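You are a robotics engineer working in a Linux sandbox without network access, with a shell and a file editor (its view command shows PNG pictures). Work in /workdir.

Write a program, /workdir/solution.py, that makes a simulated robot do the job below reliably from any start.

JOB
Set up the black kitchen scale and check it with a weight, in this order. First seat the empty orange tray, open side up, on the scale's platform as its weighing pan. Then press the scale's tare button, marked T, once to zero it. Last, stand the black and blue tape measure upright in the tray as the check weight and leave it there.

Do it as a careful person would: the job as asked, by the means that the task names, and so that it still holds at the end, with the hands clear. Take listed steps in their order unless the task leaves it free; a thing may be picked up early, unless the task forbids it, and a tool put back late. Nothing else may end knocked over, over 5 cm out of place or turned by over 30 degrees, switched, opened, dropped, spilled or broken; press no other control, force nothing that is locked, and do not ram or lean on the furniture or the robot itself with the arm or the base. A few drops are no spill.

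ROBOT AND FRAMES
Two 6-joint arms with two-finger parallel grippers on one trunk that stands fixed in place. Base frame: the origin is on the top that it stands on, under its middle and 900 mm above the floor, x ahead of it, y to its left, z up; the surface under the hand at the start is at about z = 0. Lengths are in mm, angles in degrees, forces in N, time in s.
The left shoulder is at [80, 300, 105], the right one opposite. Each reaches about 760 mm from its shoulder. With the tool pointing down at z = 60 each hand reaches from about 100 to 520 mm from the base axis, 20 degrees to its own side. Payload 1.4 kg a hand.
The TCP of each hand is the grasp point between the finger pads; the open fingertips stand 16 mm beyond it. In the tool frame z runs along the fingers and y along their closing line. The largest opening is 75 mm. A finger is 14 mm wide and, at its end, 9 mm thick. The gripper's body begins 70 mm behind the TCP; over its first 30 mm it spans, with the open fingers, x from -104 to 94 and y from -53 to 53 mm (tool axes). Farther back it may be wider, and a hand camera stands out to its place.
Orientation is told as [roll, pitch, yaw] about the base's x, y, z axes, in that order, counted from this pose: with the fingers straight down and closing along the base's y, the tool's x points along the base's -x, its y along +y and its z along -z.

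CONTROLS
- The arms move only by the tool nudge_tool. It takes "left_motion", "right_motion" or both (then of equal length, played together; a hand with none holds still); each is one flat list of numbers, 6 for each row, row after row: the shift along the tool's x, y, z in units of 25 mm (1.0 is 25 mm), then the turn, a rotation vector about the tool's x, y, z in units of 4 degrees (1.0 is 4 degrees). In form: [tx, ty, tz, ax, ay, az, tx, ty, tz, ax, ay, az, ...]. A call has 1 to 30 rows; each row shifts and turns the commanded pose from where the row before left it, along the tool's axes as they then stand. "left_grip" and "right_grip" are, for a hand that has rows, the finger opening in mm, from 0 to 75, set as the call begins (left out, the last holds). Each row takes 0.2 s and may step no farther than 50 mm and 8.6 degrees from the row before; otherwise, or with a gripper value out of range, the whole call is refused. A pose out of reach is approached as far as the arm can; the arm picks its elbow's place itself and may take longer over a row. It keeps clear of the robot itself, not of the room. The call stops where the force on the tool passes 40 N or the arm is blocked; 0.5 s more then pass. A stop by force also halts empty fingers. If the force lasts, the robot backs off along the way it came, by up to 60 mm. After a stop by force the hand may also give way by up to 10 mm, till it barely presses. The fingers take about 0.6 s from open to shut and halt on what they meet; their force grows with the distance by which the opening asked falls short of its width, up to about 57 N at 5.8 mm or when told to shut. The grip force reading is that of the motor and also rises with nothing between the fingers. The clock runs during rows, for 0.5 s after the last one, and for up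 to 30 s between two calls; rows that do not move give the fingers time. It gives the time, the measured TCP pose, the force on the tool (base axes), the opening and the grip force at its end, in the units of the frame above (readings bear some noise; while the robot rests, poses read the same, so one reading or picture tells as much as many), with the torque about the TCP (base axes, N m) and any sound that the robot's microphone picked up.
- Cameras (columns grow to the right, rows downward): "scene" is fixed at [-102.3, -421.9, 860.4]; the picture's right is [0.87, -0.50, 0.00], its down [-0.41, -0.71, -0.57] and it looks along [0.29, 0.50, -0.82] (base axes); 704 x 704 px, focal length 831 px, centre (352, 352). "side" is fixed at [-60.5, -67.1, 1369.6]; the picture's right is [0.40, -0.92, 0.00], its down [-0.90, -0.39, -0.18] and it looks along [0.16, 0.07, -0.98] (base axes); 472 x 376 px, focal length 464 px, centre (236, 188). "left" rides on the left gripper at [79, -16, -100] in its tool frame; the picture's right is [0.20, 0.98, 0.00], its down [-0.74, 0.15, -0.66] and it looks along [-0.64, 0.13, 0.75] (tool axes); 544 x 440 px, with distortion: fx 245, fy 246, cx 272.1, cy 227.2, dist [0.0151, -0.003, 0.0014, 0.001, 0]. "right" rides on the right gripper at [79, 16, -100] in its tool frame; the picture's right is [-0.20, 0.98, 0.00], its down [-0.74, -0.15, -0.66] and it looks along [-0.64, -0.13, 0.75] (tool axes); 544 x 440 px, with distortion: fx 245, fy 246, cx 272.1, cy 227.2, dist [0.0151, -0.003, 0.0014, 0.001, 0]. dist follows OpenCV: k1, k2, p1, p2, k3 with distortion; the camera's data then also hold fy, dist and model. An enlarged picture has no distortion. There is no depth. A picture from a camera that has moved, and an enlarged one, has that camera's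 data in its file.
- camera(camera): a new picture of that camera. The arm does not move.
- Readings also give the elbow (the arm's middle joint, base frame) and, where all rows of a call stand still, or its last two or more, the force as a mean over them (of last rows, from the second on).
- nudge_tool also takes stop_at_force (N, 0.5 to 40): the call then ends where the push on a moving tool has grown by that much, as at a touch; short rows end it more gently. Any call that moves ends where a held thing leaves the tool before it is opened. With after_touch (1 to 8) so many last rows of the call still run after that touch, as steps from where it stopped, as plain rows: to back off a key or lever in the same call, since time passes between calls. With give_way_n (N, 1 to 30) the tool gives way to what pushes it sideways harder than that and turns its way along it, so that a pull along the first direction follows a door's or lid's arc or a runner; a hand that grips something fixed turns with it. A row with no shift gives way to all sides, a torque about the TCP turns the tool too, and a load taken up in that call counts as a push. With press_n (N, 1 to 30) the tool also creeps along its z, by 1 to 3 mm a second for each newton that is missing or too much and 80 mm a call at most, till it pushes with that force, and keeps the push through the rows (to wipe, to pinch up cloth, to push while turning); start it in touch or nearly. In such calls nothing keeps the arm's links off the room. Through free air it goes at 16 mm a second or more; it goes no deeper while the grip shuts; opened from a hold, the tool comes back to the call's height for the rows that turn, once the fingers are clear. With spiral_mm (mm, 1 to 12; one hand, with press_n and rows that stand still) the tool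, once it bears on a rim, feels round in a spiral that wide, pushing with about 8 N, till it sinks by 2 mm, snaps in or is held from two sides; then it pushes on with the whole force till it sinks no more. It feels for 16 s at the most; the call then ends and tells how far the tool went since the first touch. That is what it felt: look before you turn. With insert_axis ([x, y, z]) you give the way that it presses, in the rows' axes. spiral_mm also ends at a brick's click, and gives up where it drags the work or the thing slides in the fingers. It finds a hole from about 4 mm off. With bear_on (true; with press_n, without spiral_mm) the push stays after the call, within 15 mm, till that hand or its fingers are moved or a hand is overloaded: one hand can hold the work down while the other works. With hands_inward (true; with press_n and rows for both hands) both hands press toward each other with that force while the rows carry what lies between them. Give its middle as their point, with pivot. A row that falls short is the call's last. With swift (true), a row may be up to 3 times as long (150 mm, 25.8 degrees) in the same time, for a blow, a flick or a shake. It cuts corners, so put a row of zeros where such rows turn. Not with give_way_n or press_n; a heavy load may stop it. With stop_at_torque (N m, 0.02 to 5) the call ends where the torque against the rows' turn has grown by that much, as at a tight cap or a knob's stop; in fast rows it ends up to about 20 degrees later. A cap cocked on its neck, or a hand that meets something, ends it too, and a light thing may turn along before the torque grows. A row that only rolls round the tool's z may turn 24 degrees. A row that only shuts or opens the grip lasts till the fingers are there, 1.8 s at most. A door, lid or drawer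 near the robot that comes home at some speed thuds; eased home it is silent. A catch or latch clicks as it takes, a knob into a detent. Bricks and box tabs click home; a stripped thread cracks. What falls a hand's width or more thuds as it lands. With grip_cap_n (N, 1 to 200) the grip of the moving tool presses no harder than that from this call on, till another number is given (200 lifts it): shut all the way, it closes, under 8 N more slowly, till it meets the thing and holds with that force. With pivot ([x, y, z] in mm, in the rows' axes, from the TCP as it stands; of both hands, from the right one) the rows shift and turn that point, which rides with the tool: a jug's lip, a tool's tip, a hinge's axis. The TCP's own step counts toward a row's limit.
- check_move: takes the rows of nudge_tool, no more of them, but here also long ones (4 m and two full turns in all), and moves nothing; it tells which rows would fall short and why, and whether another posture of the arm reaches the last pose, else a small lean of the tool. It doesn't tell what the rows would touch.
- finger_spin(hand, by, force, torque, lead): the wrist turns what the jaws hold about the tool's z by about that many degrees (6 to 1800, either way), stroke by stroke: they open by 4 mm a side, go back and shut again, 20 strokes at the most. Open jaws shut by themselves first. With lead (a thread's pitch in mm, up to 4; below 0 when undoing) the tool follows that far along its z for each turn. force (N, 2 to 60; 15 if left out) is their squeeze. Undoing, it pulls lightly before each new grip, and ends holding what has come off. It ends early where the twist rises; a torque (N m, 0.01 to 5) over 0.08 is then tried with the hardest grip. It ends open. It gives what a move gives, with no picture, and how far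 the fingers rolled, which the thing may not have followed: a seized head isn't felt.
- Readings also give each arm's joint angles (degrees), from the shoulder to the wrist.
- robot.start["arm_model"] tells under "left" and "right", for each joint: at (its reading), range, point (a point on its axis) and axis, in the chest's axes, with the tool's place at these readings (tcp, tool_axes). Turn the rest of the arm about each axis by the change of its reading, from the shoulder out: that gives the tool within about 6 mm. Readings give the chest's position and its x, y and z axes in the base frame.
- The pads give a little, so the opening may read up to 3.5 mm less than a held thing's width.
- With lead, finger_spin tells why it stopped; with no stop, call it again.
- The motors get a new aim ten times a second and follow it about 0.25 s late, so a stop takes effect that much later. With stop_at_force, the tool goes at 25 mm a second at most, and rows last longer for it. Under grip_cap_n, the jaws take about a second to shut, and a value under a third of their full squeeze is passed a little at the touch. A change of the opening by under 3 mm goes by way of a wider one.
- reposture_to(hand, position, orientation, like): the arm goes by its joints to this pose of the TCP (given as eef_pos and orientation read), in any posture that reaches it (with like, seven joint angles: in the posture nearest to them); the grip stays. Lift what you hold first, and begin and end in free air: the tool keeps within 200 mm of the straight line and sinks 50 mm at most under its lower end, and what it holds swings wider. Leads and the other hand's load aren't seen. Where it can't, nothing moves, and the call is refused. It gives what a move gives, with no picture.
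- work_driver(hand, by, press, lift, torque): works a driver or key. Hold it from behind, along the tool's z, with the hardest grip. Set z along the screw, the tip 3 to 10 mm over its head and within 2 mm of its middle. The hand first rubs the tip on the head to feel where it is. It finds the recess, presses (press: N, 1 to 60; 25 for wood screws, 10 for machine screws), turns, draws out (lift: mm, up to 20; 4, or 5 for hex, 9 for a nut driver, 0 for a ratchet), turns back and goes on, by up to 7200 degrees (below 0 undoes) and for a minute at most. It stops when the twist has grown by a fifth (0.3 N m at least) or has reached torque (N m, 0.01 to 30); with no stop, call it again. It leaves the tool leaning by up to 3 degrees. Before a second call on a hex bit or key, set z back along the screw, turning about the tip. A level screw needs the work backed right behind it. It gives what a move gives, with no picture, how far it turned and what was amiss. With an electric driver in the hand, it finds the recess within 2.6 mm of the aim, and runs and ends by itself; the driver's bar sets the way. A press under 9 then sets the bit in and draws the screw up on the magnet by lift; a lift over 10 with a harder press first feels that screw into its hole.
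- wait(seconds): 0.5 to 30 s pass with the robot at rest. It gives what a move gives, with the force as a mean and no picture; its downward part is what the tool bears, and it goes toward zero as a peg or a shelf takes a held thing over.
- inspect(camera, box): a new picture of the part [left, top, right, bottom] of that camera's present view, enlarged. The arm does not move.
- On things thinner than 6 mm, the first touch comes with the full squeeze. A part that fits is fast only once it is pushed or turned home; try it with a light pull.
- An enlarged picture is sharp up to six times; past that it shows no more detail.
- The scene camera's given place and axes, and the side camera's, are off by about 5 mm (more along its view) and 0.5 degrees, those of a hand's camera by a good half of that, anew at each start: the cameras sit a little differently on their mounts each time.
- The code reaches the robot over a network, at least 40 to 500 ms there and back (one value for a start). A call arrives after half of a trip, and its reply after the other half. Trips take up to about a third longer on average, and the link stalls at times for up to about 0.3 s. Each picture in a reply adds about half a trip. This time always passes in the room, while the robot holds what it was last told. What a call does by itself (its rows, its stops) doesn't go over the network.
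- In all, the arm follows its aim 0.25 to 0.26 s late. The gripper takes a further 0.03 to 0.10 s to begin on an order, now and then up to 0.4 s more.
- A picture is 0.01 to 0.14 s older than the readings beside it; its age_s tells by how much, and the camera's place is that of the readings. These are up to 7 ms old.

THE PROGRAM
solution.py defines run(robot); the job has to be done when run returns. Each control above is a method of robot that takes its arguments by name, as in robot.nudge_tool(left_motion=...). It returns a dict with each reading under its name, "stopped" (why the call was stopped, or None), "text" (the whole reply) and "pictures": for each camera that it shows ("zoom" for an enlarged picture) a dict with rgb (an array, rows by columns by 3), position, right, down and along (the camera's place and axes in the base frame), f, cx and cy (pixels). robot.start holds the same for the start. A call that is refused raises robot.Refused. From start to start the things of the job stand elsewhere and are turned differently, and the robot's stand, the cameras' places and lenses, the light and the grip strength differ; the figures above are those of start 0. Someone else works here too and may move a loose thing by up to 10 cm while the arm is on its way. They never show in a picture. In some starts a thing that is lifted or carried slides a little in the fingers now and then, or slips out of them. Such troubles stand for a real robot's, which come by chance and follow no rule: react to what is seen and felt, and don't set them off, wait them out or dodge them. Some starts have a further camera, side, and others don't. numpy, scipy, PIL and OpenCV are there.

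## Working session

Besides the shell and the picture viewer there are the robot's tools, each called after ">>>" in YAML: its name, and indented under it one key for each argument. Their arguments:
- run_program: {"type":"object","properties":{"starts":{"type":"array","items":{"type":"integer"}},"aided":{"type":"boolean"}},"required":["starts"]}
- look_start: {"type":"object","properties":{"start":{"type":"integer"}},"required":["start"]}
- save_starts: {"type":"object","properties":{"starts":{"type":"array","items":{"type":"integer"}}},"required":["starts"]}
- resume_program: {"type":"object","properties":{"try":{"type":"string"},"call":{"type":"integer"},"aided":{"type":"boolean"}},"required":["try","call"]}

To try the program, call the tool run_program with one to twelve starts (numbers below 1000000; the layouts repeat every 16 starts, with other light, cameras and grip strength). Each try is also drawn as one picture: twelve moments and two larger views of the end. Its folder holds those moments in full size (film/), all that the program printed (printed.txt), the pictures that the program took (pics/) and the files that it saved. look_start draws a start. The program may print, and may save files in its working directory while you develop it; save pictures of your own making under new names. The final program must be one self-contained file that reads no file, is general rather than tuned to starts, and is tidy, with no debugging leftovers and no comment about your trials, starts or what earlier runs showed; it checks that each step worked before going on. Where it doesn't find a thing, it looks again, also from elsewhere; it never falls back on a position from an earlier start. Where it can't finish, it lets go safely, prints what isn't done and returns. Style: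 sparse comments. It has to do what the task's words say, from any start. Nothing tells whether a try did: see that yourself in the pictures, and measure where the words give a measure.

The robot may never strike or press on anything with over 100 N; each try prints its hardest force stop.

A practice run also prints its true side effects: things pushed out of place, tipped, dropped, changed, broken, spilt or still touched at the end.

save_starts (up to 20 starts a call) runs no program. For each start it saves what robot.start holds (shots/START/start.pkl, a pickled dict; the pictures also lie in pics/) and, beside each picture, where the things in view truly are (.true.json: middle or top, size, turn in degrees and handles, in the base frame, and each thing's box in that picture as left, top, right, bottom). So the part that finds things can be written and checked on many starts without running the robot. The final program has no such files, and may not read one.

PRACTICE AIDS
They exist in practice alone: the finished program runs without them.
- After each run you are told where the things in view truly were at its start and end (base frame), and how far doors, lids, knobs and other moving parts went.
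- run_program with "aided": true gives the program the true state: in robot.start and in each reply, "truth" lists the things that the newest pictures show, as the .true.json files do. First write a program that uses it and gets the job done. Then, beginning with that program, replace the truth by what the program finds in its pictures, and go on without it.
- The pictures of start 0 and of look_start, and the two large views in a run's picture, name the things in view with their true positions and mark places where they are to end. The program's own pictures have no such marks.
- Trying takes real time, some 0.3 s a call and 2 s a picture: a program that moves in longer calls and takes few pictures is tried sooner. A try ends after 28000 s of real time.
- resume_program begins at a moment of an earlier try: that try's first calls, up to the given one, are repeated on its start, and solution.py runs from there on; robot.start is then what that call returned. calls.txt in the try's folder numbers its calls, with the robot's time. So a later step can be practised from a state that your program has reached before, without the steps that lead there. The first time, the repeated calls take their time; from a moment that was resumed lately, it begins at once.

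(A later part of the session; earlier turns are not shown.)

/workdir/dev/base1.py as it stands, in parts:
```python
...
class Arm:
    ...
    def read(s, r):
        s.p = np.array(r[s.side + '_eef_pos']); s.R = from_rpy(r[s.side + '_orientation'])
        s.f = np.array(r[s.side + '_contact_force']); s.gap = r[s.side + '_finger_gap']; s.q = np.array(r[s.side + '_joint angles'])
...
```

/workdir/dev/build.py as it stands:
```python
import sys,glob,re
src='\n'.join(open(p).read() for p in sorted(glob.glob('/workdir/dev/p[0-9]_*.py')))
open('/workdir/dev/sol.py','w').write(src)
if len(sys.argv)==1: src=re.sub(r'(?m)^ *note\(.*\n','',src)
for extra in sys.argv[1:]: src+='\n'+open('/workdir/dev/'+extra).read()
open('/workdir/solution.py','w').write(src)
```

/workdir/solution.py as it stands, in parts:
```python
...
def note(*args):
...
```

```bash
cd /workdir/dev; cat brief.sh; grep -v "true \|mount" ../runs/023_start164/notes.txt | cut -c1-150 | awk 'NR<=110'
```

```text
#!/bin/bash
# brief.sh RUN [regex]: key notes of every start of a run
for d in /workdir/runs/$1*; do echo "== $(basename $d)"; grep -E "${2:-gripped|set down|SETB|plan|seat |pressed|digits|! [^N]|reach|thud|Trace|Error}" $d/notes.txt | grep -v ' true ' | sed -e 's/the tray is not seated on the platform/A/; s/the scale is not zeroed/B/; s/the tape measure does not stand in the tray/C/; s/; the commanded.*//; s/tape measure/tape/; s/; it went on.*//; s/  */ /g' | cut -c1-150; done
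[1] MODE G /workdir/runs/023_start164
[1] DROP no side
[4] ring scene ring 0 sup 1.00 len 192/0 at [ 5.3  1.6 -0. ] yaw 0.7 lean 0.0
[5] fixed scene jar 0.42 sup 0.31 len 60/0 at [132.7 463.    0. ] yaw -0.5 lean 0.0
[6] fixed scene jar 0.41 sup 0.35 len 65/0 at [138.4 395.7   0. ] yaw -4.0 lean 0.0
[7] fixed scene jar 0.35 sup 0.37 len 67/0 at [238.5 330.1   0. ] yaw 3.7 lean 0.0
[8] fixed scene scale 0.71 sup 0.88 len 198/0 at [422.   80.2   0. ] yaw -2.8 lean 0.0
[9] fixed scene scale 0.61 sup 0.10 len 27/29 at [379.8 364.   -0. ] yaw 147.4 lean 0.0
[10] fixed scene scale 0.45 sup 0.49 len 228/0 at [ 433.8 -761.4    0. ] yaw 1.2 lean 0.1
[11] fixed scene tray 0.97 sup 1.00 len 269/0 at [189.2 113.3  -0. ] yaw 0.5 lean 0.0
[12] fixed scene tape measure 0.75 sup 0.47 len 55/0 at [  14.4 -144.9   -0. ] yaw -61.1 lean 0.0
[13] fixed scene tape measure 0.64 sup 0.50 len 57/16 at [  -2.  -112.7   17. ] yaw -101.5 lean 90.0
[14] fixed scene tape measure 0.63 sup 0.48 len 76/0 at [  49.2 -116.5   17. ] yaw -46.4 lean 90.0
[16] fixed scene scale 0.71 sup 0.89 len 202/0 at [422.   80.3   0. ] yaw -2.8 lean 0.0
[17] fixed scene scale 0.61 sup 0.10 len 26/32 at [381.1 365.1  -0. ] yaw 146.0 lean 0.0
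[18] fixed scene scale 0.45 sup 0.50 len 228/0 at [ 433.8 -761.4    0. ] yaw 1.2 lean 0.1
[20] search left scale 0.98 sup 0.91 len 488/164 at [435.5  68.1  -0. ] yaw -1.0 lean 0.1
[22] hand left scale 0.30 sup 0.98 len 639/176 at [439.2  68.1   0. ] yaw -1.0 lean 0.1
[22] search left jar 1.13 sup 0.99 len 192/0 at [419.5 -55.6  -0.1] yaw -0.8 lean 0.1
[22] state ['the tray is not seated on the platform', 'the scale is not zeroed', 'the tape measure does not stand in the tray'] [-265.2   40.7  -18.3]
[22] plan left tray 24.74 25.00 hold [ -0. -53.  31.] yaw -0 tilt 10 gap 32.0 seat [14.5  0.  18. ] -90 0
[24] bearing left ring 0.00 sup 0.00 len 0/0 at [0. 0. 0.] yaw 0.0 lean 0.0
[24] hand left tray 2.33 sup 0.99 len 454/0 at [191.3 112.2   0. ] yaw 0.3 lean 0.1
[24] search left glue stick 2.49 sup 0.88 len 195/0 at [185.6 242.4  -0.1] yaw 6.7 lean 0.1
[26] bearing left ring 0.00 sup 0.00 len 0/0 at [0. 0. 0.] yaw 0.0 lean 0.0
[26] hand left tray 0.13 sup 1.00 len 503/0 at [191.4 111.9   0. ] yaw 0.4 lean 0.1
[26] hand left glue stick 0.81 sup 0.87 len 100/0 at [185.1 242.1  -0.1] yaw 6.6 lean 0.0
[28] gripped 1.60 [  0.2 -52.4  30.5]
[30] held left tray [ 2.   2.3  1.1 -0.9 -0.6  0. ] gap 1.6 sup 0.94 len 329/0 at [191.2 113.3  55.1] yaw 0.5 lean 1.0
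[34] held left tray [-1.5 -0.8  0.9 -0.8  1.9 -0.1] gap 1.6 sup 1.00 len 355/0 at [451.7  68.1  58.4] yaw -90.9 lean 2.4
[34] hand left scale 1.10 sup 0.82 len 203/110 at [438.5  68.1   0. ] yaw -0.5 lean 0.0
[38] set down [3.2 1.4 3.9] [2.4, -1.4, 4.1]
[43] hand left scale 0.22 sup 0.96 len 410/176 at [438.2  68.4   0. ] yaw -0.5 lean 0.0
[43] hand left tray 1.19 sup 0.98 len 363/0 at [456.1  73.3  18.1] yaw -90.4 lean 0.1
[43] hand left jar 1.78 sup 0.97 len 190/0 at [419.6 -55.3  -0.1] yaw -1.0 lean 0.0
[43] state ['the scale is not zeroed', 'the tape measure does not stand in the tray'] [3.3 5.1 0.1]
[45] hand left scale 0.10 sup 0.91 len 411/152 at [438.2  68.2   0. ] yaw -0.3 lean 0.0
[45] hand left tray 0.32 sup 0.98 len 252/0 at [456.8  73.6  18. ] yaw -90.6 lean 0.0
[45] hand left jar 2.85 sup 0.85 len 135/0 at [421.3 -55.4  -0. ] yaw -0.8 lean 0.2
[47] hand left scale 0.18 sup 0.93 len 435/150 at [438.   68.7   0. ] yaw -0.3 lean 0.0
[47] hand left tray 0.41 sup 0.99 len 224/0 at [457.2  74.3  18. ] yaw -90.7 lean 0.1
[47] hand left jar 2.33 sup 0.85 len 133/0 at [422.9 -55.3   0. ] yaw -0.6 lean 0.2
[47] above [ 0.9 -0.7 -0.9]
[48] ! None ['heard: click']
[48] pressed True [351.4  10.2  64.3] ['a touch in row 8; it went on from row 12']
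[51] hand left scale 0.56 sup 0.98 len 408/176 at [437.8  68.5  -0. ] yaw -0.5 lean 0.1
[51] hand left tray 1.31 sup 0.97 len 378/0 at [456.6  73.9  18.1] yaw -90.5 lean 0.1
[51] hand left jar 3.43 sup 0.99 len 195/0 at [422.2 -54.9  -0.1] yaw -0.7 lean 0.0
[52] digits [1]
[54] fixed scene tape measure 0.75 sup 0.43 len 51/0 at [  13.1 -146.2   -0. ] yaw -63.7 lean 0.0
[55] fixed scene tape measure 0.64 sup 0.50 len 57/16 at [  -2.  -112.7   17. ] yaw -101.4 lean 90.0
[56] fixed scene tape measure 0.63 sup 0.48 len 76/0 at [  49.3 -116.7   17. ] yaw -46.6 lean 90.0
[60] fixed scene tape measure 0.75 sup 0.42 len 48/0 at [  12.7 -145.3   -0. ] yaw -63.5 lean 0.0
[61] fixed scene tape measure 0.64 sup 0.50 len 57/16 at [  -2.  -112.6   17. ] yaw -101.4 lean 90.0
[62] fixed scene tape measure 0.63 sup 0.49 len 78/0 at [  49.4 -116.8   17. ] yaw -46.8 lean 90.0
[64] search left tape measure 0.21 sup 0.32 len 90/0 at [543.  -73.7  17. ] yaw 89.9 lean 90.0
[64] search left tape measure 0.15 sup 0.33 len 77/0 at [579.7 -95.8  17. ] yaw 7.9 lean 90.0
[64] search left tape measure 0.90 sup 0.06 len 21/0 at [ 682.  -251.8   17. ] yaw 93.7 lean 90.0
[64] search left tape measure 1.12 sup 0.38 len 94/0 at [542.  -72.6  23.5] yaw 89.5 lean 99.7
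[64] search left tape measure 0.98 sup 0.34 len 87/0 at [575.7 -98.4  20.8] yaw 3.3 lean 94.6
[64] search left tape measure 1.90 sup 0.07 len 18/0 at [ 685.7 -251.9   21.3] yaw 100.1 lean 100.3
[66] fixed scene tape measure 0.75 sup 0.45 len 56/0 at [  13.7 -146.1   -0. ] yaw -63.4 lean 0.0
[67] fixed scene tape measure 0.64 sup 0.50 len 57/16 at [  -1.9 -112.7   17. ] yaw -101.6 lean 90.0
[68] fixed scene tape measure 0.63 sup 0.48 len 76/0 at [  49.3 -116.6   17. ] yaw -46.5 lean 90.0
[71] search right tape measure 0.15 sup 0.30 len 19/33 at [ 772.8 -712.6    0. ] yaw 152.1 lean 0.0
[71] search right tape measure 0.12 sup 0.17 len 58/0 at [ 792.  -304.7   17. ] yaw -1.6 lean 90.0
[71] search right tape measure 0.27 sup 0.06 len 12/0 at [ 797.3 -308.4   -0. ] yaw -6.4 lean 0.0
[71] search right tape measure 1.72 sup 0.28 len 54/0 at [ 787.5 -307.5   20.4] yaw 8.7 lean 93.6
[71] search right tape measure 1.08 sup 0.24 len 27/34 at [ 761.  -711.1    1. ] yaw 152.7 lean 9.0
[71] search right tape measure 0.17 sup 0.06 len 8/0 at [ 794.2 -310.1   -1. ] yaw -2.1 lean 0.7
[73] fixed scene tape measure 0.75 sup 0.46 len 53/0 at [  13.  -146.3   -0. ] yaw -64.9 lean 0.0
[74] fixed scene tape measure 0.64 sup 0.50 len 57/16 at [  -1.9 -112.7   17. ] yaw -101.5 lean 90.0
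[75] fixed scene tape measure 0.63 sup 0.48 len 76/0 at [  49.4 -116.7   17. ] yaw -46.7 lean 90.0
[79] search left tape measure 0.37 sup 0.68 len 70/0 at [37.1 -7.1 -0. ] yaw -112.9 lean 0.0
[79] search left tape measure 0.28 sup 0.55 len 60/0 at [12.5 24.3 17. ] yaw 28.3 lean 90.0
[79] search left tape measure 0.03 sup 0.26 len 10/0 at [  86.7 -234.6    0. ] yaw -86.1 lean 0.0
[79] search left tape measure 2.46 sup 0.87 len 75/0 at [25.5 -1.5  2.2] yaw -120.3 lean 15.0
[79] search left tape measure 1.02 sup 0.60 len 63/0 at [13.4 23.3 19.3] yaw 25.2 lean 96.3
[79] search left tape measure 0.23 sup 0.48 len 23/0 at [  86.9 -234.     0.8] yaw -87.4 lean 3.6
[81] fixed scene tape measure 0.75 sup 0.45 len 56/0 at [  13.9 -146.4   -0. ] yaw -63.5 lean 0.0
[82] fixed scene tape measure 0.64 sup 0.50 len 57/16 at [  -2.  -112.7   17. ] yaw -101.5 lean 90.0
[83] fixed scene tape measure 0.63 sup 0.48 len 77/0 at [  49.3 -116.6   17. ] yaw -46.5 lean 90.0
[88] search right tape measure 0.78 sup 0.74 len 61/0 at [33.  15.5  0. ] yaw 108.7 lean 0.0
[88] search right tape measure 0.93 sup 0.39 len 75/17 at [263.7 -68.8  -0. ] yaw -156.9 lean 0.0
[88] search right tape measure 0.23 sup 0.30 len 78/0 at [ 382.4 -205.4   -0. ] yaw 0.2 lean 0.0
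[88] search right tape measure 0.80 sup 0.43 len 106/16 at [256.2 -64.7  -5.1] yaw -156.4 lean 4.6
[88] search right tape measure 0.76 sup 0.73 len 60/0 at [33.1 15.3  0.7] yaw 108.6 lean 0.4
[88] search right tape measure 1.00 sup 0.31 len 82/0 at [ 372.  -209.1    3.7] yaw -3.4 lean 4.9
[90] fixed scene tape measure 0.76 sup 0.51 len 56/0 at [  15.4 -145.1   -0. ] yaw -59.2 lean 0.0
[91] fixed scene tape measure 0.64 sup 0.50 len 57/16 at [  -2.  -112.8   17. ] yaw -101.4 lean 90.0
[92] fixed scene tape measure 0.63 sup 0.49 len 78/0 at [  49.4 -116.7   17. ] yaw -46.7 lean 90.0
[97] search left tape measure 0.61 sup 0.67 len 33/53 at [  30.2 -155.1    0. ] yaw -14.0 lean 0.0
[97] search left tape measure 0.56 sup 0.24 len 47/1 at [  81.8 -260.5   17. ] yaw -118.0 lean 90.0
[97] search left tape measure 0.00 sup 0.00 len 0/0 at [  87.  -246.4    0. ] yaw -75.1 lean 0.0
[97] search left tape measure 1.58 sup 0.76 len 62/53 at [  32.4 -148.9   -0.2] yaw -23.2 lean 11.9
[97] search left tape measure 2.10 sup 0.75 len 45/0 at [  84.9 -243.5    0.8] yaw -90.3 lean 6.7
[97] search left tape measure 3.21 sup 0.21 len 43/10 at [  83.  -249.3   21.2] yaw -113.1 lean 101.0
[99] fixed scene tape measure 0.75 sup 0.44 len 55/0 at [  13.6 -145.6   -0. ] yaw -63.1 lean 0.0
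[100] fixed scene tape measure 0.64 sup 0.50 len 57/16 at [  -1.9 -112.7   17. ] yaw -101.6 lean 90.0
[101] fixed scene tape measure 0.63 sup 0.49 len 78/0 at [  49.4 -116.8   17. ] yaw -46.7 lean 90.0
[106] search right tape measure 1.06 sup 0.99 len 144/64 at [  18.8 -122.     0. ] yaw -21.4 lean 0.0
[108] bearing right ring 2.36 sup 0.98 len 115/0 at [-0.  0.  0.] yaw -0.0 lean 0.0
[108] hand right tape measure 0.35 sup 0.89 len 154/155 at [  18.  -125.1   -0. ] yaw -19.9 lean 0.1
[108] state ['the tape measure does not stand in the tray'] [4.2 5.5 0.1]
[108] plan left tape measure 28.63 19.64 hold [ 0.  0. 42.] yaw 0 tilt 15 gap 68.0 seat [0. 0. 3.] 75 0
[113] bearing left ring 1.12 sup 0.98 len 133/0 at [ 0. -0.  0.] yaw 0.0 lean 0.0
[113] hand left tape measure 15.12 sup 0.97 len 236/0 at [  18.7 -130.8    0.1] yaw -19.5 lean 0.1
[116] bearing left ring 1.55 sup 1.00 len 112/0 at [-0.   0.1  0. ] yaw -0.0 lean 0.0
[116] hand left tape measure 1.97 sup 0.98 len 241/0 at [  19.2 -132.7    0. ] yaw -19.6 lean 0.1
[119] gripped 31.70 [-1.1  0.4 43.9]
```

```bash
cd /workdir/dev; python3 build.py; cd ..; python3 -m pyflakes solution.py 2>&1 | head; python3 - <<'E'
import ast,re,collections
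src=open('/workdir/solution.py').read()
t=ast.parse(src)
names=collections.Counter(re.findall(r'[A-Za-z_][A-Za-z_0-9]*',src))
defs=set()
for n in ast.walk(t):
    if isinstance(n,(ast.FunctionDef,ast.ClassDef)): defs.add(n.name)
    if isinstance(n,ast.Name) and isinstance(n.ctx,ast.Store): defs.add(n.id)
    if isinstance(n,ast.Attribute) and isinstance(n.ctx,ast.Store): defs.add(n.attr)
    if isinstance(n,ast.arg): defs.add(n.arg)
    if isinstance(n,ast.alias): defs.add((n.asname or n.name))
print([d for d in defs if names[d]<2])
# unused locals
for f in ast.walk(t):
    if isinstance(f,ast.FunctionDef):
        st={n.id for n in ast.walk(f) if isinstance(n,ast.Name) and isinstance(n.ctx,ast.Store)}|{a.arg for a in f.args.args}
        ld={n.id for n in ast.walk(f) if isinstance(n,ast.Name) and isinstance(n.ctx,ast.Load)}
        u=st-ld-{'_','self'}
        if u: print(f.name,u)
print(len(src.splitlines()), max(map(len,src.splitlines())))
print([l for l in src.splitlines() if 'note(' in l or 'open(' in l or 'truth' in l])
E
grep -n "#" solution.py
```

```text
python3.13: No module named pyflakes
[]
1444 140
[]
18:# ---------------------------------------------------------------- geometry
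97:# ---------------------------------------------------------------- the robot
146:# A piece is the convex hull of its points, grown by its radius.
189:# A solid is an upright box with rounded edges; with a wall it is a hollow one.
211:# ---------------------------------------------------------------- the things
213:# A part is convex and of one colour; facing is None for a main body, else the way its face looks.
244:# Tall things on the bench that the hands have to pass.
250:# The ring round the foot of the robot's mast marks the origin.
283:# ---------------------------------------------------------------- pictures
517:# Support is the share of the visible outlines that edges confirm; length and marks are those of the body and of its details.
581:# ---------------------------------------------------------------- the arms
628:        # The robot stops the hand short of the mast by its own readings; that is a hindrance, but no collision.
850:# ---------------------------------------------------------------- finding the things
854:# Scatter of a believed pose, along and about the base's axes.
1016:# ---------------------------------------------------------------- planning
1018:# A hold is the tool's pose in the thing's frame; the fingers come down at entry and go on to it from there.
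1020:# A seat is the thing's pose in the frame of base, or on the bench if that is None.
1201:# ---------------------------------------------------------------- the job
1278:        # The wrist sags anew as it tilts, so such a way is corrected more often.
```

>>> run_program:
  starts: [200,201,202,203,204,205,206,207,208,209,210,211]

```text
start 200: the program ran to its end; ended at 165 s after 66 calls; force stops 0; side effects: none; picture: runs/024_start200/film.png
truly, at the start (base frame, mm): printed tray middle [240.0, 109.0, 15.0], turned 0.0 degrees; kitchen scale pan top [498.0, 70.0, 18.0], turned -90.0 degrees; kitchen scale tare button middle [394.0, 15.0, 19.0], slid to -0.0 (shut 0.0, open 2.0); tape measure middle [106.0, -31.0, 33.0], turned -161.0 degrees; dryer heat dial middle [432.0, 300.0, 57.0], turned to 0.0 degrees (shut 0.0, open 180.0); failed print middle [370.0, 303.0, 9.0], turned -90.0 degrees; printed knob middle [350.0, -175.0, 13.0], turned 132.0 degrees; printed block middle [450.0, -250.0, 18.0], turned -90.0 degrees; printed cup middle [450.0, -150.0, 38.0], turned -90.0 degrees; dryer start button middle [435.0, 430.0, 53.0], slid to -0.0 (shut 0.0, open 2.0); scorched coaster middle [350.0, 215.0, 3.0], turned -82.0 degrees; printed cube middle [270.0, -185.0, 10.0], turned 95.0 degrees; glass cleaner bottle middle [480.0, -370.0, 112.0], turned 110.0 degrees; lid middle [460.0, -50.0, 94.0], turned -90.0 degrees; glue stick cap middle [230.0, 230.0, 79.0], turned -90.0 degrees; sponge middle [510.0, 198.0, 16.0]
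truly, at the end (base frame, mm): printed tray middle [503.0, 66.0, 33.0], turned -91.0 degrees; kitchen scale pan top [498.0, 70.0, 18.0], turned -90.0 degrees; kitchen scale tare button middle [394.0, 15.0, 19.0], slid to -0.0 (shut 0.0, open 2.0); tape measure middle [509.0, 67.0, 55.0], turned -15.0 degrees; pair of laser goggles middle [299.0, 414.0, 25.0], turned -86.0 degrees; plywood coaster middle [225.0, 530.0, 3.0], turned -87.0 degrees; engraver mains cord middle [322.0, 611.0, 21.0]; clip lever middle [201.0, 287.0, 10.0], turned to -0.0 degrees (shut 0.0, open 35.0); binder clip middle [201.0, 284.0, 5.0], turned 10.0 degrees; glue stick cap middle [230.0, 230.0, 79.0], turned -90.0 degrees; cleaning cloth middle [298.0, -322.0, 1.0]; clip lever middle [387.0, 499.0, 10.0], turned to -0.0 degrees (shut 0.0, open 35.0); binder clip middle [384.0, 497.0, 5.0], turned -60.0 degrees; dryer start button middle [435.0, 430.0, 53.0], slid to -0.0 (shut 0.0, open 2.0); glue stick middle [230.0, 230.0, 39.0], turned -90.0 degrees; failed print middle [370.0, 303.0, 9.0], turned -90.0 degrees
truly, parts that move: kitchen scale tare button slides from 0 (shut) to 2 (open) mm: -0 at the start, -0 to -0 on the way, -0 at the end; dryer heat dial turns from 0 (shut) to 180 (open) degrees: 0 at the start, 0 to 0 on the way, 0 at the end; dryer start button slides from 0 (shut) to 2 (open) mm: -0 at the start, -0 to -0 on the way, -0 at the end; glass cleaner bottle trigger turns from 0 (shut) to 20 (open) degrees: -0 at the start, -0 to -0 on the way, -0 at the end; clip lever turns from 0 (shut) to 35 (open) degrees: -0 at the start, -0 to -0 on the way, -0 at the end; engraver power switch turns from -12 (shut) to 12 (open) degrees: -12 at the start, -12 to -12 on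 the way, -12 at the end; clip lever turns from 0 (shut) to 35 (open) degrees: -0 at the start, -0 to -0 on the way, -0 at the end; clip lever turns from 0 (shut) to 35 (open) degrees: -0 at the start, -0 to -0 on the way, -0 at the end
Done.

start 201: the program ran to its end; ended at 219 s after 99 calls; force stops 0; side effects: none; picture: runs/024_start201/film.png
truly, at the start (base frame, mm): printed tray middle [240.0, 59.0, 15.0], turned 0.0 degrees; kitchen scale pan top [498.0, 20.0, 18.0], turned -90.0 degrees; kitchen scale tare button middle [394.0, -35.0, 19.0], slid to -0.0 (shut 0.0, open 2.0); tape measure middle [113.0, 44.0, 33.0], turned 2.0 degrees; dryer heat dial middle [432.0, 250.0, 57.0], turned to 0.0 degrees (shut 0.0, open 180.0); dryer start button middle [435.0, 380.0, 53.0], slid to -0.0 (shut 0.0, open 2.0); printed block middle [450.0, -300.0, 18.0], turned -90.0 degrees; failed print middle [370.0, 253.0, 9.0], turned -90.0 degrees; printed knob middle [350.0, -225.0, 13.0], turned 132.0 degrees; glass cleaner bottle middle [480.0, -420.0, 112.0], turned 110.0 degrees; printed cup middle [450.0, -200.0, 38.0], turned -90.0 degrees; cleaning cloth middle [298.0, -372.0, 1.0]; spool dryer middle [559.0, 310.0, 46.0], turned -90.0 degrees; glass cleaner bottle trigger middle [490.0, -449.0, 180.0], turned to -0.0 degrees (shut 0.0, open 20.0); printed cube middle [270.0, -235.0, 10.0], turned 95.0 degrees; pair of laser goggles middle [299.0, 364.0, 25.0], turned -86.0 degrees
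truly, at the end (base frame, mm): printed tray middle [492.0, 22.0, 33.0], turned -90.0 degrees; kitchen scale pan top [498.0, 20.0, 18.0], turned -90.0 degrees; kitchen scale tare button middle [394.0, -35.0, 19.0], slid to -0.0 (shut 0.0, open 2.0); tape measure middle [492.0, 25.0, 55.0], turned 74.0 degrees; plywood coaster middle [225.0, 480.0, 3.0], turned -87.0 degrees; pair of laser goggles middle [299.0, 364.0, 25.0], turned -86.0 degrees; engraver power switch middle [237.0, 655.0, 52.0], turned to -12.0 degrees (shut -12.0, open 12.0); engraver mains cord middle [322.0, 561.0, 21.0]; cleaning cloth middle [298.0, -372.0, 1.0]; clip lever middle [387.0, 449.0, 10.0], turned to -0.0 degrees (shut 0.0, open 35.0); binder clip middle [384.0, 447.0, 5.0], turned -60.0 degrees; clip lever middle [201.0, 237.0, 10.0], turned to -0.0 degrees (shut 0.0, open 35.0); dryer start button middle [435.0, 380.0, 53.0], slid to -0.0 (shut 0.0, open 2.0); binder clip middle [201.0, 234.0, 5.0], turned 10.0 degrees; printed cube middle [210.0, -235.0, 10.0], turned 58.0 degrees; glue stick cap middle [230.0, 180.0, 79.0], turned -90.0 degrees
truly, parts that move: kitchen scale tare button slides from 0 (shut) to 2 (open) mm: -0 at the start, -0 to -0 on the way, -0 at the end; dryer heat dial turns from 0 (shut) to 180 (open) degrees: 0 at the start, 0 to 0 on the way, 0 at the end; dryer start button slides from 0 (shut) to 2 (open) mm: -0 at the start, -0 to -0 on the way, -0 at the end; glass cleaner bottle trigger turns from 0 (shut) to 20 (open) degrees: -0 at the start, -0 to -0 on the way, -0 at the end; clip lever turns from 0 (shut) to 35 (open) degrees: -0 at the start, -0 to -0 on the way, -0 at the end; clip lever turns from 0 (shut) to 35 (open) degrees: -0 at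 the start, -0 to -0 on the way, -0 at the end; engraver power switch turns from -12 (shut) to 12 (open) degrees: -12 at the start, -12 to -12 on the way, -12 at the end; dryer lid turns from 0 (shut) to 100 (open) degrees: -0 at the start, -0 to -0 on the way, -0 at the end
Setback: the tray no longer sits on the platform.
Done.

start 202: the program ran to its end; ended at 178 s after 71 calls; force stops 0; side effects: none; picture: runs/024_start202/film.png
truly, at the start (base frame, mm): printed tray middle [240.0, 109.0, 15.0], turned 0.0 degrees; kitchen scale pan top [498.0, 70.0, 18.0], turned -90.0 degrees; kitchen scale tare button middle [394.0, 15.0, 19.0], slid to -0.0 (shut 0.0, open 2.0); tape measure middle [82.0, -119.0, 33.0], turned 27.0 degrees; dryer heat dial middle [432.0, 300.0, 57.0], turned to 0.0 degrees (shut 0.0, open 180.0); failed print middle [370.0, 303.0, 9.0], turned -90.0 degrees; printed knob middle [350.0, -175.0, 13.0], turned 132.0 degrees; printed block middle [450.0, -250.0, 18.0], turned -90.0 degrees; printed cup middle [450.0, -150.0, 38.0], turned -90.0 degrees; scorched coaster middle [350.0, 215.0, 3.0], turned -82.0 degrees; dryer start button middle [435.0, 430.0, 53.0], slid to -0.0 (shut 0.0, open 2.0); printed cube middle [270.0, -185.0, 10.0], turned 95.0 degrees; glass cleaner bottle middle [480.0, -370.0, 112.0], turned 110.0 degrees; sponge middle [510.0, 198.0, 16.0]; spool dryer middle [559.0, 360.0, 46.0], turned -90.0 degrees; glue stick cap middle [230.0, 230.0, 79.0], turned -90.0 degrees
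truly, at the end (base frame, mm): printed tray middle [499.0, 72.0, 33.0], turned -90.0 degrees; kitchen scale pan top [498.0, 70.0, 18.0], turned -90.0 degrees; kitchen scale tare button middle [394.0, 15.0, 19.0], slid to -0.0 (shut 0.0, open 2.0); tape measure middle [505.0, 73.0, 55.0], turned -165.0 degrees; pair of laser goggles middle [299.0, 414.0, 25.0], turned -86.0 degrees; plywood coaster middle [225.0, 530.0, 3.0], turned -87.0 degrees; clip lever middle [201.0, 287.0, 10.0], turned to -0.0 degrees (shut 0.0, open 35.0); glue stick cap middle [230.0, 230.0, 79.0], turned -90.0 degrees; binder clip middle [201.0, 284.0, 5.0], turned 10.0 degrees; engraver mains cord middle [322.0, 611.0, 21.0]; cleaning cloth middle [298.0, -322.0, 1.0]; clip lever middle [387.0, 499.0, 10.0], turned to -0.0 degrees (shut 0.0, open 35.0); binder clip middle [384.0, 497.0, 5.0], turned -60.0 degrees; dryer start button middle [435.0, 430.0, 53.0], slid to -0.0 (shut 0.0, open 2.0); glue stick middle [230.0, 230.0, 39.0], turned -90.0 degrees; failed print middle [370.0, 303.0, 9.0], turned -90.0 degrees
truly, parts that move: kitchen scale tare button slides from 0 (shut) to 2 (open) mm: -0 at the start, -0 to -0 on the way, -0 at the end; dryer heat dial turns from 0 (shut) to 180 (open) degrees: 0 at the start, 0 to 0 on the way, 0 at the end; dryer start button slides from 0 (shut) to 2 (open) mm: -0 at the start, -0 to -0 on the way, -0 at the end; glass cleaner bottle trigger turns from 0 (shut) to 20 (open) degrees: -0 at the start, -0 to -0 on the way, -0 at the end; clip lever turns from 0 (shut) to 35 (open) degrees: -0 at the start, -0 to -0 on the way, -0 at the end; clip lever turns from 0 (shut) to 35 (open) degrees: -0 at the start, -0 to -0 on the way, -0 at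 the end; engraver power switch turns from -12 (shut) to 12 (open) degrees: -12 at the start, -12 to -12 on the way, -12 at the end; clip lever turns from 0 (shut) to 35 (open) degrees: -0 at the start, -0 to -0 on the way, -0 at the end
Done.

start 203: the program ran to its end; ended at 179 s after 76 calls; force stops 0; side effects: none; picture: runs/024_start203/film.png
truly, at the start (base frame, mm): printed tray middle [240.0, 159.0, 15.0], turned 0.0 degrees; kitchen scale pan top [498.0, 120.0, 18.0], turned -90.0 degrees; kitchen scale tare button middle [394.0, 65.0, 19.0], slid to -0.0 (shut 0.0, open 2.0); tape measure middle [83.0, -7.0, 33.0], turned -84.0 degrees; dryer heat dial middle [432.0, 350.0, 57.0], turned to 0.0 degrees (shut 0.0, open 180.0); failed print middle [370.0, 353.0, 9.0], turned -90.0 degrees; scorched coaster middle [350.0, 265.0, 3.0], turned -82.0 degrees; cleaning cloth middle [298.0, -272.0, 1.0]; sponge middle [510.0, 248.0, 16.0]; glue stick cap middle [230.0, 280.0, 79.0], turned -90.0 degrees; glass cleaner bottle middle [480.0, -320.0, 112.0], turned 110.0 degrees; glue stick middle [230.0, 280.0, 39.0], turned -90.0 degrees; dryer start button middle [435.0, 480.0, 53.0], slid to -0.0 (shut 0.0, open 2.0); glass cleaner bottle trigger middle [490.0, -349.0, 180.0], turned to -0.0 degrees (shut 0.0, open 20.0); spool dryer middle [559.0, 410.0, 46.0], turned -90.0 degrees; printed cube middle [270.0, -135.0, 10.0], turned 95.0 degrees
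truly, at the end (base frame, mm): printed tray middle [501.0, 118.0, 33.0], turned -91.0 degrees; kitchen scale pan top [498.0, 120.0, 18.0], turned -90.0 degrees; kitchen scale tare button middle [394.0, 65.0, 19.0], slid to -0.0 (shut 0.0, open 2.0); tape measure middle [505.0, 120.0, 55.0], turned 0.0 degrees; pair of laser goggles middle [299.0, 464.0, 25.0], turned -86.0 degrees; glue stick cap middle [230.0, 280.0, 79.0], turned -90.0 degrees; clip lever middle [201.0, 337.0, 10.0], turned to -0.0 degrees (shut 0.0, open 35.0); binder clip middle [201.0, 334.0, 5.0], turned 10.0 degrees; plywood coaster middle [225.0, 580.0, 3.0], turned -87.0 degrees; glue stick middle [230.0, 280.0, 39.0], turned -90.0 degrees; failed print middle [370.0, 353.0, 9.0], turned -90.0 degrees; clip lever middle [387.0, 549.0, 10.0], turned to -0.0 degrees (shut 0.0, open 35.0); binder clip middle [384.0, 547.0, 5.0], turned -60.0 degrees; dryer heat dial middle [432.0, 350.0, 57.0], turned to 0.0 degrees (shut 0.0, open 180.0); engraver mains cord middle [322.0, 661.0, 21.0]; scorched coaster middle [350.0, 265.0, 3.0], turned -82.0 degrees
truly, parts that move: kitchen scale tare button slides from 0 (shut) to 2 (open) mm: -0 at the start, -0 to -0 on the way, -0 at the end; dryer heat dial turns from 0 (shut) to 180 (open) degrees: 0 at the start, 0 to 0 on the way, 0 at the end; dryer start button slides from 0 (shut) to 2 (open) mm: -0 at the start, -0 to -0 on the way, -0 at the end; glass cleaner bottle trigger turns from 0 (shut) to 20 (open) degrees: -0 at the start, -0 to -0 on the way, -0 at the end; clip lever turns from 0 (shut) to 35 (open) degrees: -0 at the start, -0 to -0 on the way, -0 at the end; clip lever turns from 0 (shut) to 35 (open) degrees: -0 at the start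, -0 to -0 on the way, -0 at the end; clip lever turns from 0 (shut) to 35 (open) degrees: -0 at the start, -0 to -0 on the way, -0 at the end; dryer lid turns from 0 (shut) to 100 (open) degrees: -0 at the start, -0 to -0 on the way, -0 at the end
Done.

start 204: the program ran to its end; ended at 154 s after 71 calls; force stops 0; side effects: none; picture: runs/024_start204/film.png
truly, at the start (base frame, mm): printed tray middle [240.0, 159.0, 15.0], turned 0.0 degrees; kitchen scale pan top [498.0, 120.0, 18.0], turned -90.0 degrees; kitchen scale tare button middle [394.0, 65.0, 19.0], slid to -0.0 (shut 0.0, open 2.0); tape measure middle [25.0, 124.0, 33.0], turned -41.0 degrees; dryer heat dial middle [432.0, 350.0, 57.0], turned to 0.0 degrees (shut 0.0, open 180.0); failed print middle [370.0, 353.0, 9.0], turned -90.0 degrees; scorched coaster middle [350.0, 265.0, 3.0], turned -82.0 degrees; cleaning cloth middle [298.0, -272.0, 1.0]; sponge middle [510.0, 248.0, 16.0]; glue stick cap middle [230.0, 280.0, 79.0], turned -90.0 degrees; glass cleaner bottle middle [480.0, -320.0, 112.0], turned 110.0 degrees; glue stick middle [230.0, 280.0, 39.0], turned -90.0 degrees; glass cleaner bottle trigger middle [490.0, -349.0, 180.0], turned to -0.0 degrees (shut 0.0, open 20.0); dryer start button middle [435.0, 480.0, 53.0], slid to -0.0 (shut 0.0, open 2.0); printed cube middle [270.0, -135.0, 10.0], turned 95.0 degrees; spool dryer middle [559.0, 410.0, 46.0], turned -90.0 degrees
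truly, at the end (base frame, mm): printed tray middle [502.0, 121.0, 33.0], turned -90.0 degrees; kitchen scale pan top [498.0, 120.0, 18.0], turned -90.0 degrees; kitchen scale tare button middle [394.0, 65.0, 19.0], slid to -0.0 (shut 0.0, open 2.0); tape measure middle [506.0, 122.0, 55.0], turned 15.0 degrees; pair of laser goggles middle [299.0, 464.0, 25.0], turned -86.0 degrees; glue stick cap middle [230.0, 280.0, 79.0], turned -90.0 degrees; clip lever middle [201.0, 337.0, 10.0], turned to -0.0 degrees (shut 0.0, open 35.0); glue stick middle [230.0, 280.0, 39.0], turned -90.0 degrees; failed print middle [370.0, 353.0, 9.0], turned -90.0 degrees; dryer heat dial middle [432.0, 350.0, 57.0], turned to 0.0 degrees (shut 0.0, open 180.0); cleaning cloth middle [298.0, -272.0, 1.0]; scorched coaster middle [350.0, 265.0, 3.0], turned -82.0 degrees; glass cleaner bottle trigger middle [490.0, -349.0, 180.0], turned to -0.0 degrees (shut 0.0, open 20.0); glass cleaner bottle middle [480.0, -320.0, 112.0], turned 110.0 degrees; printed cube middle [210.0, -135.0, 10.0], turned 58.0 degrees; spool dryer middle [559.0, 410.0, 46.0], turned -90.0 degrees
truly, parts that move: kitchen scale tare button slides from 0 (shut) to 2 (open) mm: -0 at the start, -0 to -0 on the way, -0 at the end; dryer heat dial turns from 0 (shut) to 180 (open) degrees: 0 at the start, 0 to 0 on the way, 0 at the end; glass cleaner bottle trigger turns from 0 (shut) to 20 (open) degrees: -0 at the start, -0 to -0 on the way, -0 at the end; dryer start button slides from 0 (shut) to 2 (open) mm: -0 at the start, -0 to -0 on the way, -0 at the end; clip lever turns from 0 (shut) to 35 (open) degrees: -0 at the start, -0 to -0 on the way, -0 at the end; clip lever turns from 0 (shut) to 35 (open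) degrees: -0 at the start, -0 to -0 on the way, -0 at the end; clip lever turns from 0 (shut) to 35 (open) degrees: -0 at the start, -0 to -0 on the way, -0 at the end; dryer lid turns from 0 (shut) to 100 (open) degrees: -0 at the start, -0 to -0 on the way, -0 at the end
Done.

start 205: the program ran to its end; ended at 146 s after 67 calls; force stops 0; side effects: none; picture: runs/024_start205/film.png
truly, at the start (base frame, mm): printed tray middle [240.0, 109.0, 15.0], turned 0.0 degrees; kitchen scale pan top [498.0, 70.0, 18.0], turned -90.0 degrees; kitchen scale tare button middle [394.0, 15.0, 19.0], slid to -0.0 (shut 0.0, open 2.0); tape measure middle [81.0, -111.0, 33.0], turned 0.0 degrees; dryer heat dial middle [432.0, 300.0, 57.0], turned to 0.0 degrees (shut 0.0, open 180.0); failed print middle [370.0, 303.0, 9.0], turned -90.0 degrees; printed knob middle [350.0, -175.0, 13.0], turned 132.0 degrees; printed block middle [450.0, -250.0, 18.0], turned -90.0 degrees; printed cup middle [450.0, -150.0, 38.0], turned -90.0 degrees; scorched coaster middle [350.0, 215.0, 3.0], turned -82.0 degrees; dryer start button middle [435.0, 430.0, 53.0], slid to -0.0 (shut 0.0, open 2.0); glass cleaner bottle middle [480.0, -370.0, 112.0], turned 110.0 degrees; printed cube middle [270.0, -185.0, 10.0], turned 95.0 degrees; sponge middle [510.0, 198.0, 16.0]; cleaning cloth middle [298.0, -322.0, 1.0]; glue stick cap middle [230.0, 230.0, 79.0], turned -90.0 degrees
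truly, at the end (base frame, mm): printed tray middle [498.0, 72.0, 33.0], turned -90.0 degrees; kitchen scale pan top [498.0, 70.0, 18.0], turned -90.0 degrees; kitchen scale tare button middle [394.0, 15.0, 19.0], slid to -0.0 (shut 0.0, open 2.0); tape measure middle [499.0, 74.0, 55.0], turned -15.0 degrees; pair of laser goggles middle [299.0, 414.0, 25.0], turned -86.0 degrees; plywood coaster middle [225.0, 530.0, 3.0], turned -87.0 degrees; clip lever middle [201.0, 287.0, 10.0], turned to -0.0 degrees (shut 0.0, open 35.0); engraver mains cord middle [322.0, 611.0, 21.0]; cleaning cloth middle [298.0, -322.0, 1.0]; binder clip middle [201.0, 284.0, 5.0], turned 10.0 degrees; glue stick cap middle [230.0, 230.0, 79.0], turned -90.0 degrees; engraver power switch middle [237.0, 705.0, 52.0], turned to -12.0 degrees (shut -12.0, open 12.0); clip lever middle [387.0, 499.0, 10.0], turned to -0.0 degrees (shut 0.0, open 35.0); binder clip middle [384.0, 497.0, 5.0], turned -60.0 degrees; glue stick middle [230.0, 230.0, 39.0], turned -90.0 degrees; dryer start button middle [435.0, 430.0, 53.0], slid to -0.0 (shut 0.0, open 2.0)
truly, parts that move: kitchen scale tare button slides from 0 (shut) to 2 (open) mm: -0 at the start, -0 to -0 on the way, -0 at the end; dryer heat dial turns from 0 (shut) to 180 (open) degrees: 0 at the start, 0 to 0 on the way, 0 at the end; dryer start button slides from 0 (shut) to 2 (open) mm: -0 at the start, -0 to -0 on the way, -0 at the end; glass cleaner bottle trigger turns from 0 (shut) to 20 (open) degrees: -0 at the start, -0 to -0 on the way, -0 at the end; clip lever turns from 0 (shut) to 35 (open) degrees: -0 at the start, -0 to -0 on the way, -0 at the end; clip lever turns from 0 (shut) to 35 (open) degrees: -0 at the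 start, -0 to -0 on the way, -0 at the end; engraver power switch turns from -12 (shut) to 12 (open) degrees: -12 at the start, -12 to -12 on the way, -12 at the end; clip lever turns from 0 (shut) to 35 (open) degrees: -0 at the start, -0 to -0 on the way, -0 at the end
Done.

start 206: the program ran to its end; ended at 178 s after 80 calls; force stops 0; side effects: none; picture: runs/024_start206/film.png
truly, at the start (base frame, mm): printed tray middle [190.0, 59.0, 15.0], turned 0.0 degrees; kitchen scale pan top [448.0, 20.0, 18.0], turned -90.0 degrees; kitchen scale tare button middle [344.0, -35.0, 19.0], slid to -0.0 (shut 0.0, open 2.0); tape measure middle [17.0, -113.0, 33.0], turned 73.0 degrees; dryer heat dial middle [382.0, 250.0, 57.0], turned to 0.0 degrees (shut 0.0, open 180.0); printed cup middle [400.0, -200.0, 38.0], turned -90.0 degrees; dryer start button middle [385.0, 380.0, 53.0], slid to -0.0 (shut 0.0, open 2.0); lid middle [410.0, -100.0, 94.0], turned -90.0 degrees; printed block middle [400.0, -300.0, 18.0], turned -90.0 degrees; dryer lid middle [533.0, 310.0, 98.0], turned to -0.0 degrees (shut 0.0, open 100.0); printed knob middle [300.0, -225.0, 13.0], turned 132.0 degrees; spool dryer middle [509.0, 310.0, 46.0], turned -90.0 degrees; bead jar middle [410.0, -100.0, 49.0], turned -90.0 degrees; failed print middle [320.0, 253.0, 9.0], turned -90.0 degrees; bolt middle [576.0, -262.0, 119.0], turned -83.0 degrees; sponge middle [460.0, 148.0, 16.0]
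truly, at the end (base frame, mm): printed tray middle [448.0, 24.0, 33.0], turned -90.0 degrees; kitchen scale pan top [448.0, 20.0, 18.0], turned -90.0 degrees; kitchen scale tare button middle [344.0, -35.0, 19.0], slid to -0.0 (shut 0.0, open 2.0); tape measure middle [453.0, 30.0, 55.0], turned 45.0 degrees; plywood coaster middle [175.0, 480.0, 3.0], turned -87.0 degrees; pair of laser goggles middle [249.0, 364.0, 25.0], turned -86.0 degrees; engraver mains cord middle [272.0, 561.0, 21.0]; engraver power switch middle [187.0, 655.0, 52.0], turned to -12.0 degrees (shut -12.0, open 12.0); cleaning cloth middle [248.0, -372.0, 1.0]; glass cleaner bottle trigger middle [440.0, -449.0, 180.0], turned to -0.0 degrees (shut 0.0, open 20.0); clip lever middle [337.0, 449.0, 10.0], turned to -0.0 degrees (shut 0.0, open 35.0); binder clip middle [334.0, 447.0, 5.0], turned -60.0 degrees; glass cleaner bottle middle [430.0, -420.0, 112.0], turned 110.0 degrees; dryer start button middle [385.0, 380.0, 53.0], slid to -0.0 (shut 0.0, open 2.0); engraver start button middle [188.0, 720.0, 53.0], slid to -0.0 (shut 0.0, open 2.0); engraver plug middle [420.0, 548.0, 48.0], turned -90.0 degrees
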